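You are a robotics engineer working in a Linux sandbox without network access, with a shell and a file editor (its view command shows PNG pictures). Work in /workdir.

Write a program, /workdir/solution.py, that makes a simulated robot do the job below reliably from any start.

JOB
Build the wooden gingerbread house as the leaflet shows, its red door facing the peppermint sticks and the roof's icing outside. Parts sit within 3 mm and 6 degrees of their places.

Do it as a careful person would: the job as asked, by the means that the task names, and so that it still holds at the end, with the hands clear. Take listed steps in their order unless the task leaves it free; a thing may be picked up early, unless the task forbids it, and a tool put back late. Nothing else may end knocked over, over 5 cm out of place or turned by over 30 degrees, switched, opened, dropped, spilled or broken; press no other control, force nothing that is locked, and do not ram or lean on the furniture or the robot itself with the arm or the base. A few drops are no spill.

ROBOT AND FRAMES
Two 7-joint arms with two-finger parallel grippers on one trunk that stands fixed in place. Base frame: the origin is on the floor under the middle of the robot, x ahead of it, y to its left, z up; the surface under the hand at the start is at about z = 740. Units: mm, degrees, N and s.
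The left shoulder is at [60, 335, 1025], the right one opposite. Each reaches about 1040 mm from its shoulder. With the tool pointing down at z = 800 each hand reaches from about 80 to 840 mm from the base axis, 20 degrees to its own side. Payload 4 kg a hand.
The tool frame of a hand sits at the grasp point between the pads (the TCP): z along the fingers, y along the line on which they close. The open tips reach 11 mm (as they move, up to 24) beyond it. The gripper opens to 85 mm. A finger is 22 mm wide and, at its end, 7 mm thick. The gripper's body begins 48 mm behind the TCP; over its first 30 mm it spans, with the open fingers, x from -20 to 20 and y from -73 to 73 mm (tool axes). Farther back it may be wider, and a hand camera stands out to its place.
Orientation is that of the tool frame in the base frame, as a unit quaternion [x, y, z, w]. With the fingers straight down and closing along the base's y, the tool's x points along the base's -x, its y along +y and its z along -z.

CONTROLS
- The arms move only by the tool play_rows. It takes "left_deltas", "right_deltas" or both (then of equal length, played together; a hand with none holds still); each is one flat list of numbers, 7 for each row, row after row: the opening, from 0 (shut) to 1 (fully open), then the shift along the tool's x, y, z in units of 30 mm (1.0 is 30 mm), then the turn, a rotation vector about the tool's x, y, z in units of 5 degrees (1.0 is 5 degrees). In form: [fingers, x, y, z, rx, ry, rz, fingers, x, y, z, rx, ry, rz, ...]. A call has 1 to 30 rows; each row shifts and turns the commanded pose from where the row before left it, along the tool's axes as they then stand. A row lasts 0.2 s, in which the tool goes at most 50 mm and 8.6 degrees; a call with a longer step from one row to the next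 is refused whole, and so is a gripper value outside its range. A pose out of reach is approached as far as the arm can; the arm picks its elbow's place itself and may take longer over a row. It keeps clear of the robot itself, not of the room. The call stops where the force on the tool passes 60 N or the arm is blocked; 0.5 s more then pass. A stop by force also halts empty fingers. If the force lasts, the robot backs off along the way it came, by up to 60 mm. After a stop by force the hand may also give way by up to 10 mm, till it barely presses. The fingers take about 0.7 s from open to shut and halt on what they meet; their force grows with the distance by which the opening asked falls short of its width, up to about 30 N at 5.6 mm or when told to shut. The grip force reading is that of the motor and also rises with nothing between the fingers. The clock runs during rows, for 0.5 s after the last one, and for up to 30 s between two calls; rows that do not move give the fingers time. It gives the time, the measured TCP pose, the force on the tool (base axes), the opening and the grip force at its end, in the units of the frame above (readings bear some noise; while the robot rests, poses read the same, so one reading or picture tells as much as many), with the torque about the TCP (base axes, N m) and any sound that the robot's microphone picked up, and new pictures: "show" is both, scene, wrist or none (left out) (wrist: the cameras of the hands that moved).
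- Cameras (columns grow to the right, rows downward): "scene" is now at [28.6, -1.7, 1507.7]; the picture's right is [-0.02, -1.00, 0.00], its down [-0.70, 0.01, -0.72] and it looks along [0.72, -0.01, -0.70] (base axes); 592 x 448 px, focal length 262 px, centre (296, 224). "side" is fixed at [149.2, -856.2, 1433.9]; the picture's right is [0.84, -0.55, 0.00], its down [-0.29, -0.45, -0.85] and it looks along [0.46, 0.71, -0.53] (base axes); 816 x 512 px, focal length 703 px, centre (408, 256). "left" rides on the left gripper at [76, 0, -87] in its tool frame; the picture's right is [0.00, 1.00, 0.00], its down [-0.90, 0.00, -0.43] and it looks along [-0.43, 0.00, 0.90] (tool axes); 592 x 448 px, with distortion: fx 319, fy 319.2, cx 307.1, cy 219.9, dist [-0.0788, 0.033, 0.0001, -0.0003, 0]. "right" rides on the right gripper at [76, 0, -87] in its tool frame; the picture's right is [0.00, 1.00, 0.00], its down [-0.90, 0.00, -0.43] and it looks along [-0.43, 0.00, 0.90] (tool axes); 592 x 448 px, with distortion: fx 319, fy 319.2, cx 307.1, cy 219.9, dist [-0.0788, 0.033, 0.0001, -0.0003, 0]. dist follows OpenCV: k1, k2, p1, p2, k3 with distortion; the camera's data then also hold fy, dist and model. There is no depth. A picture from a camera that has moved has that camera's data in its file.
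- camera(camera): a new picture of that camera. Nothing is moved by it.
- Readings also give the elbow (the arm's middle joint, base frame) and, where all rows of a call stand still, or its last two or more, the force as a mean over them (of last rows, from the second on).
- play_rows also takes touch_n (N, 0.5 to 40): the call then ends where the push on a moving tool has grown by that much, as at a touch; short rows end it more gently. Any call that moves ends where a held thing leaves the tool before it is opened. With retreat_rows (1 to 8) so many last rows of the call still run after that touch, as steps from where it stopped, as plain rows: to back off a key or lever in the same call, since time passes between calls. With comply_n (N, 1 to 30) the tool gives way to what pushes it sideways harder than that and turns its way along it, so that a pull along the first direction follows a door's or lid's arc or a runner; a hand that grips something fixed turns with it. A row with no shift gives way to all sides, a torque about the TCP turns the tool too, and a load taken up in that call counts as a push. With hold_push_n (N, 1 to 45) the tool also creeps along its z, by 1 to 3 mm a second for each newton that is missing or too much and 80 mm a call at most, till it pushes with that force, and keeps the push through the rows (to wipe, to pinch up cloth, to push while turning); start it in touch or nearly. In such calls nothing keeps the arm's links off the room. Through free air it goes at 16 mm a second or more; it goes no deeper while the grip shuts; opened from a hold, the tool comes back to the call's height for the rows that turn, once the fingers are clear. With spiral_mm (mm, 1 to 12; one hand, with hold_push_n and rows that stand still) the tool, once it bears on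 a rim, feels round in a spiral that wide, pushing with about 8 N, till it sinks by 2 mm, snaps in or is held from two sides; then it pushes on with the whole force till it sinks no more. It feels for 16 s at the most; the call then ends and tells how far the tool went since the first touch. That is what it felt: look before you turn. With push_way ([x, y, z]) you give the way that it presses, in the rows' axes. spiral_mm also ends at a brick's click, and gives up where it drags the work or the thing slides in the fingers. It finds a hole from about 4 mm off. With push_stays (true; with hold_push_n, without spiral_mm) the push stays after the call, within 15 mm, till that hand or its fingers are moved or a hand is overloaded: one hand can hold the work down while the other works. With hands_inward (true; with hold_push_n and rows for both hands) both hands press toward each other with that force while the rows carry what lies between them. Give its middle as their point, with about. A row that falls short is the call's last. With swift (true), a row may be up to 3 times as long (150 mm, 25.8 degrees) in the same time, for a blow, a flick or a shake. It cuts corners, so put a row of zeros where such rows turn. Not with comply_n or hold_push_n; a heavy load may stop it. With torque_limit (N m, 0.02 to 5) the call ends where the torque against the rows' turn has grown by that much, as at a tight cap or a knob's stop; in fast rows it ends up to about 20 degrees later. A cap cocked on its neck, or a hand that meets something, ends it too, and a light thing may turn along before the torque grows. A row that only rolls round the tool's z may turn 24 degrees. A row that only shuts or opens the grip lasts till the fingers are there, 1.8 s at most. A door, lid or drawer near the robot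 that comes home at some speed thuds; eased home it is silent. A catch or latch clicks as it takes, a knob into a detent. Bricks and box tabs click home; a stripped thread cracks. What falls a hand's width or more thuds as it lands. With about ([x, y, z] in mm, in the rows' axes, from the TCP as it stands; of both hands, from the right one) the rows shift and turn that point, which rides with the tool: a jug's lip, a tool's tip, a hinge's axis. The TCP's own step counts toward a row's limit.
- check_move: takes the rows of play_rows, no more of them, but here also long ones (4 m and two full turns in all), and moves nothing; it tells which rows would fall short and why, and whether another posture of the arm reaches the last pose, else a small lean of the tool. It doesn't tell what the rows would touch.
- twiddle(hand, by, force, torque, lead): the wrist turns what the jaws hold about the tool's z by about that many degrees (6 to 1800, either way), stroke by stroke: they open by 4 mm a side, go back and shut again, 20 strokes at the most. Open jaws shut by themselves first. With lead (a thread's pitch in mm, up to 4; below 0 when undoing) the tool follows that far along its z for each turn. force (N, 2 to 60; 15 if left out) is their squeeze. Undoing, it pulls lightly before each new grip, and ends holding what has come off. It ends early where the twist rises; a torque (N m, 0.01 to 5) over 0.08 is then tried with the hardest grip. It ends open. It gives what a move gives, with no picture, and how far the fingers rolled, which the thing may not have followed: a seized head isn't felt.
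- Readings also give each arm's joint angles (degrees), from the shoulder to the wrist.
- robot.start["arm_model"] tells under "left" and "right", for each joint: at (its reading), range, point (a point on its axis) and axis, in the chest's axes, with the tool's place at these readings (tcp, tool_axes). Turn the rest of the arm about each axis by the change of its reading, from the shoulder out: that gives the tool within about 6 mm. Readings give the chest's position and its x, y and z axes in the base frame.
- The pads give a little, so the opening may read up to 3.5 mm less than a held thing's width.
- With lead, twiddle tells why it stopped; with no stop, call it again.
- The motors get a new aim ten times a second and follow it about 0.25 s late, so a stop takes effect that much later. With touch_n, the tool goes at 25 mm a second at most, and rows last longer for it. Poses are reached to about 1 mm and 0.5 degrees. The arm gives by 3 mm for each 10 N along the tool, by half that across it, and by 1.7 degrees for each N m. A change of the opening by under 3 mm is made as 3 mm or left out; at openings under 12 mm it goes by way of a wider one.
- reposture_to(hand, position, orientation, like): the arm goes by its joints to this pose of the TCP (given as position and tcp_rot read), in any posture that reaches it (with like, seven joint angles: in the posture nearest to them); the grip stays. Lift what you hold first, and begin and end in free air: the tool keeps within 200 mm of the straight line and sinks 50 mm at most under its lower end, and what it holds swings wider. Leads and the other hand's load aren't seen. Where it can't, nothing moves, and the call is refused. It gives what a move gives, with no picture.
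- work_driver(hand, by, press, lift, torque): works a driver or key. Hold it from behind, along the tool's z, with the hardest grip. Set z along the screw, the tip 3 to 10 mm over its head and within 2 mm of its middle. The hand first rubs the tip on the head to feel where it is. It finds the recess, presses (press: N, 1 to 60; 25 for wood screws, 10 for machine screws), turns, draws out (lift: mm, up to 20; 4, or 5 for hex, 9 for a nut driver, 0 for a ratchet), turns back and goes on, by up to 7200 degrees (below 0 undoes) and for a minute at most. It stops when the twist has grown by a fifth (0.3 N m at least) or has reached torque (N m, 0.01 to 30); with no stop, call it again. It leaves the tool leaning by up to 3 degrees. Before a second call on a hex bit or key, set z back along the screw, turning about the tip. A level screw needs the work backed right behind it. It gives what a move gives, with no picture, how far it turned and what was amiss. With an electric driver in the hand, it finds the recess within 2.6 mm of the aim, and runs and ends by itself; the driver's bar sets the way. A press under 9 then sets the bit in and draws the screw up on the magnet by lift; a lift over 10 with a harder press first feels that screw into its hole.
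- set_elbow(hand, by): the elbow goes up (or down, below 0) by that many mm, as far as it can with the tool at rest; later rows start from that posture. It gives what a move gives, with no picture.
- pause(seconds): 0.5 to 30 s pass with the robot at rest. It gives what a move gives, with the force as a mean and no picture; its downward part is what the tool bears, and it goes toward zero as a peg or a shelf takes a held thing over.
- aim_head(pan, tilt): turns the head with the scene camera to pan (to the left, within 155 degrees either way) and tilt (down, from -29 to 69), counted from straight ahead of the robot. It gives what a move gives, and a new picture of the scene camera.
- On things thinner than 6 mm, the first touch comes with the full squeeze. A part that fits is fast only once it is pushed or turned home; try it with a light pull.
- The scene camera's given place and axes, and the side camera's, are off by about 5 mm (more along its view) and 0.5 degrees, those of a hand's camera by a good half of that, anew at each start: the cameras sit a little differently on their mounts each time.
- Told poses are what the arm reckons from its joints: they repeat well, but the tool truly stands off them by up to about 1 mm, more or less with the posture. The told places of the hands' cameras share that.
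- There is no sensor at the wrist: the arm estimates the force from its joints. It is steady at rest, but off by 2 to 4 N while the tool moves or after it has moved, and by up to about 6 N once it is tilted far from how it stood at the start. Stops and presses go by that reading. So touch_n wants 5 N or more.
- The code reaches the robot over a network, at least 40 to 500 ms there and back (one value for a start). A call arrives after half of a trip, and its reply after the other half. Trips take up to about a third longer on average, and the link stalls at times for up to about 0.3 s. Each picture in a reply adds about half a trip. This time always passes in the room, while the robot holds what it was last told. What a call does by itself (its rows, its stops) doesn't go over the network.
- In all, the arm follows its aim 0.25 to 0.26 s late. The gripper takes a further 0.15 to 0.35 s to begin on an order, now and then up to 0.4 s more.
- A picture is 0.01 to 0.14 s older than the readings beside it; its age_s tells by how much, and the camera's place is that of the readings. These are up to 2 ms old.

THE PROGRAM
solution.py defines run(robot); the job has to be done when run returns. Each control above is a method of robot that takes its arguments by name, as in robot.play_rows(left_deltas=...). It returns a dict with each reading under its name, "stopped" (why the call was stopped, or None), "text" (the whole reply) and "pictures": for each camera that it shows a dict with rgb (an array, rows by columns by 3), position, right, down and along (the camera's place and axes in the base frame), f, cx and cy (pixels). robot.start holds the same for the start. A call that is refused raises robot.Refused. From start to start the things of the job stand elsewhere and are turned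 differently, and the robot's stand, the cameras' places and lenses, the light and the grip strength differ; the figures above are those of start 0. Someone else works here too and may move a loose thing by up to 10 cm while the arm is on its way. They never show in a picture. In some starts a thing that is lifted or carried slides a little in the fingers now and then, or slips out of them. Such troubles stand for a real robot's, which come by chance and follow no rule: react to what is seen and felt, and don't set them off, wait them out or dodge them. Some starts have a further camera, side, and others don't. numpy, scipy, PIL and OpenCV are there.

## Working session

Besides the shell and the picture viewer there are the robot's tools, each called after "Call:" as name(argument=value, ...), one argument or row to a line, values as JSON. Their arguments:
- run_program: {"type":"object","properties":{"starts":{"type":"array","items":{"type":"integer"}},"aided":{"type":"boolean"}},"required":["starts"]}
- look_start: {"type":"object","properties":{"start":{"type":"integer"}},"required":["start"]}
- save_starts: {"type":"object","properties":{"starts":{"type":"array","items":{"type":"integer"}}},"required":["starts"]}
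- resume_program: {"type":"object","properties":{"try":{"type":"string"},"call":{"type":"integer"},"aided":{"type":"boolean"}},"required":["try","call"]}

Start 0 reads:
time_s: 0.0
left_position: [438.3, 138.7, 1077.5]
left_tcp_rot: [0.0, 1.0, 0.0, 0.0]
left_force: [0.0, 0.0, 0.0]
left_ft_torque: [0.0, 0.0, 0.0]
left_grip_width: 85.3
left_grasp_force: 0.1
left_joint angles: [0.3, 19.4, -38.0, 81.4, 11.9, 83.2, 142.0]
left_elbow: [195.9, 335.9, 1422.8]
right_position: [476.2, -261.9, 1078.9]
right_tcp_rot: [0.001, 1.0, 0.001, 0.001]
right_force: [0.0, 0.0, 0.0]
right_ft_torque: [0.0, 0.0, 0.0]
right_grip_width: 85.3
right_grasp_force: 0.0
right_joint angles: [-33.9, 30.0, -71.9, 81.2, 28.4, 88.6, 143.8]
right_elbow: [225.0, -452.8, 1392.1]
chest position: [0.0, 0.1, 1024.9]
chest axes: [[1.0, 0.0004, 0.0], [-0.0004, 1.0, 0.0], [0.0, 0.0, 1.0]]
head pan, tilt: [-1.2, 44.1]
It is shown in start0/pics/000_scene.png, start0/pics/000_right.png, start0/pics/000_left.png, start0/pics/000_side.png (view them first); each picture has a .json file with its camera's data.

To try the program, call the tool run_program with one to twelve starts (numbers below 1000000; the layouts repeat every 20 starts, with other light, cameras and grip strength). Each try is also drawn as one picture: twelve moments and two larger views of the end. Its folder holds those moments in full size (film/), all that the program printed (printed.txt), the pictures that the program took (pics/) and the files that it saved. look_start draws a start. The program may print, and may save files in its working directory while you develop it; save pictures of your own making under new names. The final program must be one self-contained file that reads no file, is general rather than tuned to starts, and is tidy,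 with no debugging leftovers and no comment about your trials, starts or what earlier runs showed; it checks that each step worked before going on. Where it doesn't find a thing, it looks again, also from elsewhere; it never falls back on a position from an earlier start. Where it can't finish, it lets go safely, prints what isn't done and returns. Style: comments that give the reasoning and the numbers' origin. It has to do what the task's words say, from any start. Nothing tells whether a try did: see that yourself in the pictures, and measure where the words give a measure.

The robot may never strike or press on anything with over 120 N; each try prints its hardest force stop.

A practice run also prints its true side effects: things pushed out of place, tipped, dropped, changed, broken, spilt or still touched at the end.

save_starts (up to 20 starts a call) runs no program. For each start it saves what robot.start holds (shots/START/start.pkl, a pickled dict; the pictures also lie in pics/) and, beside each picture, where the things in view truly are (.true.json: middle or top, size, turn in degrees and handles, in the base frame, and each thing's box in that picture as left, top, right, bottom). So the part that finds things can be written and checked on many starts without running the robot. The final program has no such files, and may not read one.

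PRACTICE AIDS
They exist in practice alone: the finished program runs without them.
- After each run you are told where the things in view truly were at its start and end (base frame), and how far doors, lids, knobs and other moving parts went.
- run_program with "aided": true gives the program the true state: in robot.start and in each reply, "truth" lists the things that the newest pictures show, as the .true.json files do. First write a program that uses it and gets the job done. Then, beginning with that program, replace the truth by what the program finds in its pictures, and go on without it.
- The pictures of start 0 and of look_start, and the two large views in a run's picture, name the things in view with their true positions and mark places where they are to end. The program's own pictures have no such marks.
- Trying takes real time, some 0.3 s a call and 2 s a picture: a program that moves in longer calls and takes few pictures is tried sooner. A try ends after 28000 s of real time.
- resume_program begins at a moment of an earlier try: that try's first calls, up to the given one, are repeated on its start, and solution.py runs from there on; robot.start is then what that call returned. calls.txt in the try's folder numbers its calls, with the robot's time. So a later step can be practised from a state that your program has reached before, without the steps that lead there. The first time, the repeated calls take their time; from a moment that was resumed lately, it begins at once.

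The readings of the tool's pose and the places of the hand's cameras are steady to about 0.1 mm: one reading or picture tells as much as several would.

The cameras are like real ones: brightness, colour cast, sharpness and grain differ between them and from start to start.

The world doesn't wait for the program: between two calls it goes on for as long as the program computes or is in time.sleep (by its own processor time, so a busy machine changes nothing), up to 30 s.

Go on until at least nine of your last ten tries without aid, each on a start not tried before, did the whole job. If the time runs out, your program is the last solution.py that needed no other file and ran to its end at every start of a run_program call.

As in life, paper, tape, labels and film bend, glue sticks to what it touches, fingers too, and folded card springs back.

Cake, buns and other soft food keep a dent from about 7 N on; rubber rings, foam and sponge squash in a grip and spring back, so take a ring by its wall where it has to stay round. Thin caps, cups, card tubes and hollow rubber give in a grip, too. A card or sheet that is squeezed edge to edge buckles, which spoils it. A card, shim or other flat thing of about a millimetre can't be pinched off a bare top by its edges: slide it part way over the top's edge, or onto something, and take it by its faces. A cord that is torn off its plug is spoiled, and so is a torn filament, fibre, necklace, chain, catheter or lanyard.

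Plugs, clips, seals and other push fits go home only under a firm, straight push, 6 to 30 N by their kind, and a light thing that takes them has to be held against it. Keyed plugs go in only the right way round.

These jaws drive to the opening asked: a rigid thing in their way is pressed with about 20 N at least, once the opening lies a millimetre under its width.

```bash
cd /workdir; ls -laR . | head -50; nproc; free -g; python3 --version; python3 -c "import cv2, numpy, scipy; print(cv2.__version__, numpy.__version__, scipy.__version__)"
```

```text
.:
total 16
drwxr-xr-x  4 agent agent 4096 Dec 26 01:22 .
drwxr-xr-x 22 root  root  4096 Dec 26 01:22 ..
drwxr-xr-x  2 agent agent 4096 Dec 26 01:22 pics
drwxr-xr-x  3 agent agent 4096 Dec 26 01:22 start0

./pics:
total 8
drwxr-xr-x 2 agent agent 4096 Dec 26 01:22 .
drwxr-xr-x 4 agent agent 4096 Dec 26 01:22 ..

./start0:
total 12
drwxr-xr-x 3 agent agent 4096 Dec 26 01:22 .
drwxr-xr-x 4 agent agent 4096 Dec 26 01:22 ..
drwxr-xr-x 2 agent agent 4096 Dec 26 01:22 pics

./start0/pics:
total 1648
drwxr-xr-x 2 agent agent   4096 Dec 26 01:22 .
drwxr-xr-x 3 agent agent   4096 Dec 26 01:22 ..
-rw-r--r-- 1 agent agent    270 Jan  1  1970 000_left.json
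-rw-r--r-- 1 agent agent 313316 Jan  1  1970 000_left.png
-rw-r--r-- 1 agent agent    271 Jan  1  1970 000_right.json
-rw-r--r-- 1 agent agent 393402 Jan  1  1970 000_right.png
-rw-r--r-- 1 agent agent    195 Jan  1  1970 000_scene.json
-rw-r--r-- 1 agent agent 333215 Jan  1  1970 000_scene.png
-rw-r--r-- 1 agent agent    196 Jan  1  1970 000_side.json
-rw-r--r-- 1 agent agent 611628 Jan  1  1970 000_side.png
2
               total        used        free      shared  buff/cache   available
Mem:               3           0           3           0           0           3
Swap:              0           0           0
Python 3.13.15
4.12.0 2.3.5 1.16.1
```

View /workdir/start0/pics/000_scene.png

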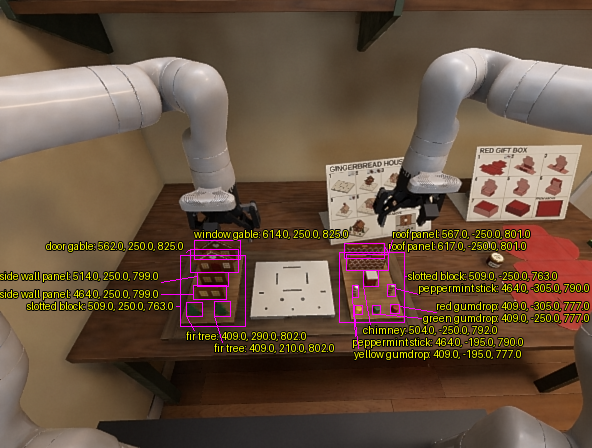

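View /workdir/start0/pics/000_right.png

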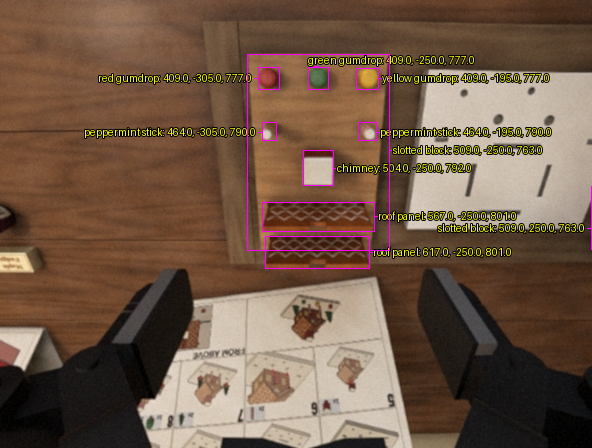

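View /workdir/start0/pics/000_left.png

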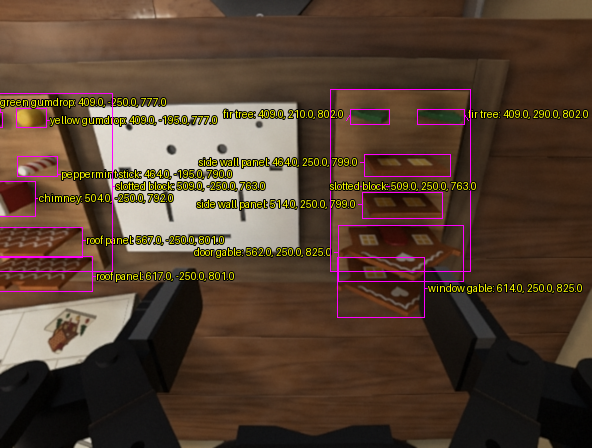

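View /workdir/start0/pics/000_side.png

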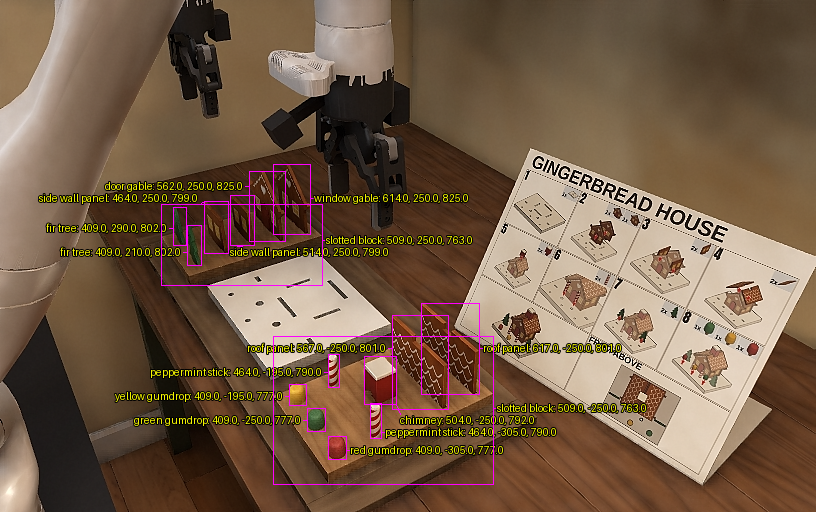

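Call:
save_starts(
  starts=[0,1,2,3,4,5,6,7,8,9,10,11,12,13,14,15,16,17,18,19],
)

```text
shots/0: start.pkl, pics/000_scene.true.json, pics/000_right.true.json, pics/000_left.true.json, pics/000_side.true.json
shots/1: start.pkl, pics/000_scene.true.json, pics/000_right.true.json, pics/000_left.true.json, pics/000_side.true.json
shots/2: start.pkl, pics/000_scene.true.json, pics/000_right.true.json, pics/000_left.true.json, pics/000_side.true.json
shots/3: start.pkl, pics/000_scene.true.json, pics/000_right.true.json, pics/000_left.true.json, pics/000_side.true.json
shots/4: start.pkl, pics/000_scene.true.json, pics/000_right.true.json, pics/000_left.true.json, pics/000_side.true.json
shots/5: start.pkl, pics/000_scene.true.json, pics/000_right.true.json, pics/000_left.true.json, pics/000_side.true.json
shots/6: start.pkl, pics/000_scene.true.json, pics/000_right.true.json, pics/000_left.true.json, pics/000_side.true.json
shots/7: start.pkl, pics/000_scene.true.json, pics/000_right.true.json, pics/000_left.true.json, pics/000_side.true.json
shots/8: start.pkl, pics/000_scene.true.json, pics/000_right.true.json, pics/000_left.true.json, pics/000_side.true.json
shots/9: start.pkl, pics/000_scene.true.json, pics/000_right.true.json, pics/000_left.true.json, pics/000_side.true.json
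shots/10: start.pkl, pics/000_scene.true.json, pics/000_right.true.json, pics/000_left.true.json, pics/000_side.true.json
shots/11: start.pkl, pics/000_scene.true.json, pics/000_right.true.json, pics/000_left.true.json, pics/000_side.true.json
shots/12: start.pkl, pics/000_scene.true.json, pics/000_right.true.json, pics/000_left.true.json, pics/000_side.true.json
shots/13: start.pkl, pics/000_scene.true.json, pics/000_right.true.json, pics/000_left.true.json, pics/000_side.true.json
shots/14: start.pkl, pics/000_scene.true.json, pics/000_right.true.json, pics/000_left.true.json, pics/000_side.true.json
shots/15: start.pkl, pics/000_scene.true.json, pics/000_right.true.json, pics/000_left.true.json, pics/000_side.true.json
shots/16: start.pkl, pics/000_scene.true.json, pics/000_right.true.json, pics/000_left.true.json, pics/000_side.true.json
shots/17: start.pkl, pics/000_scene.true.json, pics/000_right.true.json, pics/000_left.true.json, pics/000_side.true.json
shots/18: start.pkl, pics/000_scene.true.json, pics/000_right.true.json, pics/000_left.true.json, pics/000_side.true.json
shots/19: start.pkl, pics/000_scene.true.json, pics/000_right.true.json, pics/000_left.true.json, pics/000_side.true.json
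```

```bash
cd /workdir; cat start0/pics/*.json; ls -R shots | head -40
```

```text
{"position": [363.0, 137.0, 1164.8], "right": [-0.0002, 1.0, -0.001], "down": [0.903, 0.0006, 0.4295], "along": [0.4295, -0.0009, -0.903], "f": 319.0, "cx": 307.1, "cy": 219.9, "fy": 319.2, "dist": [-0.0788, 0.033, 0.0001, -0.0003, 0], "model": "radial", "age_s": 0.019}{"position": [399.5, -261.5, 1165.3], "right": [0.0014, 1.0, 0.0003], "down": [0.902, -0.0014, 0.4318], "along": [0.4318, -0.0003, -0.902], "f": 319.0, "cx": 307.1, "cy": 219.9, "fy": 319.2, "dist": [-0.0788, 0.033, 0.0001, -0.0003, 0], "model": "radial", "age_s": 0.016}{"position": [28.6, -1.7, 1507.7], "right": [-0.0198, -0.9998, 0.0], "down": [-0.6954, 0.0137, -0.7184], "along": [0.7183, -0.0142, -0.6956], "f": 262.4, "cx": 296.0, "cy": 224.0, "age_s": 0.028}{"position": [149.2, -856.2, 1433.9], "right": [0.8384, -0.545, 0.0], "down": [-0.2896, -0.4455, -0.8472], "along": [0.4617, 0.7103, -0.5313], "f": 703.4, "cx": 408.0, "cy": 256.0, "age_s": 0.113}shots:
0
1
10
11
12
13
14
15
16
17
18
19
2
3
4
5
6
7
8
9

shots/0:
pics
start.pkl

shots/0/pics:
000_left.json
000_left.png
000_left.true.json
000_right.json
000_right.png
000_right.true.json
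000_scene.json
000_scene.png
000_scene.true.json
000_side.json
000_side.png
000_side.true.json
```

```bash
cd /workdir; cat shots/0/pics/000_scene.true.json; echo; python3 -c "
import pickle,numpy as np
s=pickle.load(open('shots/0/start.pkl','rb'))
for k,v in s.items():
    if k=='pictures':
        for c,p in v.items(): print(c,{a:(b if a!='rgb' else b.shape) for a,b in p.items()})
    else: print(k,repr(v))
"
```

```text
{"time_s": 0.0, "things": [{"name": "door gable", "centre": [562.0, 250.0, 825.0], "size": [153.0, 9.0, 130.0], "yaw": -90.0, "tilt": 0, "foot_top_z": [760.0, 890.0], "box": [190, 249, 238, 272]}, {"name": "window gable", "centre": [614.0, 250.0, 825.0], "size": [153.0, 6.0, 130.0], "yaw": -90.0, "tilt": 0, "foot_top_z": [760.0, 890.0], "box": [194, 240, 240, 259]}, {"name": "side wall panel", "centre": [514.0, 250.0, 799.0], "size": [82.0, 6.0, 78.0], "yaw": -90.0, "tilt": 0, "foot_top_z": [760.0, 838.0], "box": [197, 272, 228, 286]}, {"name": "side wall panel", "centre": [464.0, 250.0, 799.0], "size": [82.0, 6.0, 78.0], "yaw": -90.0, "tilt": 0, "foot_top_z": [760.0, 838.0], "box": [193, 285, 226, 299]}, {"name": "roof panel", "centre": [617.0, -250.0, 801.0], "size": [125.0, 11.0, 83.0], "yaw": -90.0, "tilt": 0, "foot_top_z": [760.0, 843.0], "box": [344, 243, 384, 258]}, {"name": "roof panel", "centre": [567.0, -250.0, 801.0], "size": [125.0, 11.0, 83.0], "yaw": -90.0, "tilt": 0, "foot_top_z": [760.0, 843.0], "box": [346, 254, 388, 270]}, {"name": "chimney", "centre": [504.0, -250.0, 792.0], "size": [33.0, 31.0, 64.0], "yaw": -90.0, "tilt": 0, "foot_top_z": [760.0, 824.0], "box": [363, 270, 378, 286]}, {"name": "fir tree", "centre": [409.0, 290.0, 802.0], "size": [46.0, 6.0, 83.0], "yaw": -90.0, "tilt": 0, "foot_top_z": [760.0, 844.0], "box": [186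, 302, 202, 316]}, {"name": "fir tree", "centre": [409.0, 210.0, 802.0], "size": [46.0, 6.0, 83.0], "yaw": -90.0, "tilt": 0, "foot_top_z": [760.0, 844.0], "box": [214, 301, 230, 316]}, {"name": "peppermint stick", "centre": [464.0, -195.0, 790.0], "size": [12.0, 12.0, 60.0], "yaw": -90.0, "tilt": 0, "foot_top_z": [760.0, 820.0], "box": [352, 285, 358, 297]}, {"name": "peppermint stick", "centre": [464.0, -305.0, 790.0], "size": [12.0, 12.0, 60.0], "yaw": -90.0, "tilt": 0, "foot_top_z": [760.0, 820.0], "box": [387, 284, 395, 296]}, {"name": "red gumdrop", "centre": [409.0, -305.0, 777.0], "size": [22.0, 22.0, 32.0], "yaw": -90.0, "tilt": 0, "foot_top_z": [760.0, 793.0], "box": [390, 304, 399, 313]}, {"name": "yellow gumdrop", "centre": [409.0, -195.0, 777.0], "size": [22.0, 22.0, 32.0], "yaw": -90.0, "tilt": 0, "foot_top_z": [760.0, 793.0], "box": [354, 305, 362, 314]}, {"name": "green gumdrop", "centre": [409.0, -250.0, 777.0], "size": [22.0, 22.0, 32.0], "yaw": -90.0, "tilt": 0, "foot_top_z": [760.0, 793.0], "box": [372, 305, 380, 314]}, {"name": "slotted block", "centre": [509.0, -250.0, 763.0], "size": [156.0, 250.0, 18.0], "yaw": -90.0, "tilt": 0, "foot_top_z": [754.0, 772.0], "box": [339, 252, 404, 322]}, {"name": "slotted block", "centre": [509.0, 250.0, 763.0], "size": [156.0, 250.0, 18.0], "yaw": -90.0, "tilt": 0, "foot_top_z": [754.0, 772.0], "box": [180, 255, 245, 326]}]}
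stopped None
text 'time_s: 0.0\nleft_position: [438.3, 138.7, 1077.5]\nleft_tcp_rot: [0.0, 1.0, 0.0, 0.0]\nleft_force: [0.0, 0.0, 0.0]\nleft_ft_torque: [0.0, 0.0, 0.0]\nleft_grip_width: 85.3\nleft_grasp_force: 0.1\nleft_joint angles: [0.3, 19.4, -38.0, 81.4, 11.9, 83.2, 142.0]\nleft_elbow: [195.9, 335.9, 1422.8]\nright_position: [476.2, -261.9, 1078.9]\nright_tcp_rot: [0.001, 1.0, 0.001, 0.001]\nright_force: [0.0, 0.0, 0.0]\nright_ft_torque: [0.0, 0.0, 0.0]\nright_grip_width: 85.3\nright_grasp_force: 0.0\nright_joint angles: [-33.9, 30.0, -71.9, 81.2, 28.4, 88.6, 143.8]\nright_elbow: [225.0, -452.8, 1392.1]\nchest position: [0.0, 0.1, 1024.9]\nchest axes: [[1.0, 0.0004, 0.0], [-0.0004, 1.0, 0.0], [0.0, 0.0, 1.0]]\nhead pan, tilt: [-1.2, 44.1]'
time_s 0.0
left_position [438.3, 138.7, 1077.5]
left_tcp_rot [0.0, 1.0, 0.0, 0.0]
left_force [0.0, 0.0, 0.0]
left_ft_torque [0.0, 0.0, 0.0]
left_grip_width 85.3
left_grasp_force 0.1
left_joint angles [0.3, 19.4, -38.0, 81.4, 11.9, 83.2, 142.0]
left_elbow [195.9, 335.9, 1422.8]
right_position [476.2, -261.9, 1078.9]
right_tcp_rot [0.001, 1.0, 0.001, 0.001]
right_force [0.0, 0.0, 0.0]
right_ft_torque [0.0, 0.0, 0.0]
right_grip_width 85.3
right_grasp_force 0.0
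right_joint angles [-33.9, 30.0, -71.9, 81.2, 28.4, 88.6, 143.8]
right_elbow [225.0, -452.8, 1392.1]
chest position [0.0, 0.1, 1024.9]
chest axes [[1.0, 0.0004, 0.0], [-0.0004, 1.0, 0.0], [0.0, 0.0, 1.0]]
head pan, tilt [-1.2, 44.1]
scene {'position': array([  28.6,   -1.7, 1507.7]), 'right': array([-0.0198, -0.9998,  0.    ]), 'down': array([-0.6954,  0.0137, -0.7184]), 'along': array([ 0.7183, -0.0142, -0.6956]), 'f': 262.4, 'cx': 296.0, 'cy': 224.0, 'age_s': 0.028, 'rgb': (448, 592, 3)}
right {'position': array([ 399.5, -261.5, 1165.3]), 'right': array([1.4e-03, 1.0e+00, 3.0e-04]), 'down': array([ 0.902 , -0.0014,  0.4318]), 'along': array([ 4.318e-01, -3.000e-04, -9.020e-01]), 'f': 319.0, 'cx': 307.1, 'cy': 219.9, 'fy': 319.2, 'dist': array([-0.0788,  0.033 ,  0.0001, -0.0003,  0.    ]), 'model': 'radial', 'age_s': 0.016, 'rgb': (448, 592, 3)}
left {'position': array([ 363. ,  137. , 1164.8]), 'right': array([-2.e-04,  1.e+00, -1.e-03]), 'down': array([9.030e-01, 6.000e-04, 4.295e-01]), 'along': array([ 4.295e-01, -9.000e-04, -9.030e-01]), 'f': 319.0, 'cx': 307.1, 'cy': 219.9, 'fy': 319.2, 'dist': array([-0.0788,  0.033 ,  0.0001, -0.0003,  0.    ]), 'model': 'radial', 'age_s': 0.019, 'rgb': (448, 592, 3)}
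side {'position': array([ 149.2, -856.2, 1433.9]), 'right': array([ 0.8384, -0.545 ,  0.    ]), 'down': array([-0.2896, -0.4455, -0.8472]), 'along': array([ 0.4617,  0.7103, -0.5313]), 'f': 703.4, 'cx': 408.0, 'cy': 256.0, 'age_s': 0.113, 'rgb': (512, 816, 3)}
arm_model {'left': {'at': [0.27, 19.44, -37.95, 81.37, 11.89, 83.21, 141.95], 'range': [[-175.0, 175.0], [-126.0, 126.0], [-175.0, 175.0], [2.0, 145.0], [-175.0, 175.0], [-117.0, 117.0], [-175.0, 175.0]], 'point': [[60.0, 330.0, -128.4], [60.0, 335.4, 0.0], [130.1, 341.4, 198.4], [196.4, 336.1, 398.1], [355.7, 203.6, 374.8], [438.4, 138.6, 362.3], [438.3, 138.5, 194.8]], 'axis': [[0.0, 0.0, -1.0], [0.0047, 1.0, 0.0], [0.3328, -0.0016, 0.943], [0.5837, 0.7858, -0.2047], [0.7822, -0.6118, -0.118], [0.6161, 0.7877, 0.0], [0.0001, -0.0001, -1.0]], 'slides': [False, False, False, False, False, False, False], 'tcp': [438.4, 138.4, 52.8], 'tool_axes': [[-1.0, -0.0003, -0.0001], [-0.0003, 1.0, -0.0001], [0.0001, -0.0001, -1.0]]}, 'right': {'at': [-33.89, 30.04, -71.93, 81.22, 28.44, 88.62, 143.79], 'range': [[-175.0, 175.0], [-126.0, 126.0], [-175.0, 175.0], [2.0, 145.0], [-175.0, 175.0], [-117.0, 117.0], [-175.0, 175.0]], 'point': [[60.0, -330.0, -128.4], [57.0, -334.5, 0.0], [140.9, -398.5, 182.1], [225.0, -452.6, 367.3], [390.1, -325.2, 365.9], [475.5, -262.6, 363.6], [475.8, -262.2, 196.2]], 'axis': [[0.0, 0.0, 1.0], [0.5575, 0.8302, 0.0], [-0.4155, 0.2791, -0.8657], [-0.5103, 0.7163, 0.4759], [-0.8075, -0.5895, 0.0213], [-0.5896, 0.8077, -0.0003], [-0.0024, -0.0013, 1.0]], 'slides': [False, False, False, False, False, False, False], 'tcp': [476.2, -262.0, 54.1], 'tool_axes': [[-1.0, 0.0013, -0.0024], [0.0013, 1.0, 0.0013], [0.0024, 0.0013, -1.0]]}}
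```

```bash
cd /workdir; mkdir -p v; python3 -c "
import cv2,numpy as np
ims=[cv2.imread(f'shots/{i}/pics/000_scene.png') for i in range(20)]
print([i.shape for i in ims])
for k in range(2):
    sub=[cv2.resize(i[100:400,96:496],(400,300)) for i in ims[k*10:k*10+10]]
    sub+= [np.zeros_like(sub[0])]*2
    cv2.imwrite(f'v/scenes{k}.png',np.vstack([np.hstack(sub[r*4:r*4+4]) for r in range(3)]))
im=cv2.imread('shots/0/pics/000_side.png')
cv2.imwrite('v/leaf.png',cv2.resize(im[140:490,450:816],None,fx=3.5,fy=3.5,interpolation=cv2.INTER_CUBIC))
"
```

```text
[(448, 592, 3), (448, 592, 3), (448, 592, 3), (448, 592, 3), (448, 592, 3), (448, 592, 3), (448, 592, 3), (448, 592, 3), (448, 592, 3), (448, 592, 3), (448, 592, 3), (448, 592, 3), (448, 592, 3), (448, 592, 3), (448, 592, 3), (448, 592, 3), (448, 592, 3), (448, 592, 3), (448, 592, 3), (448, 592, 3)]
```

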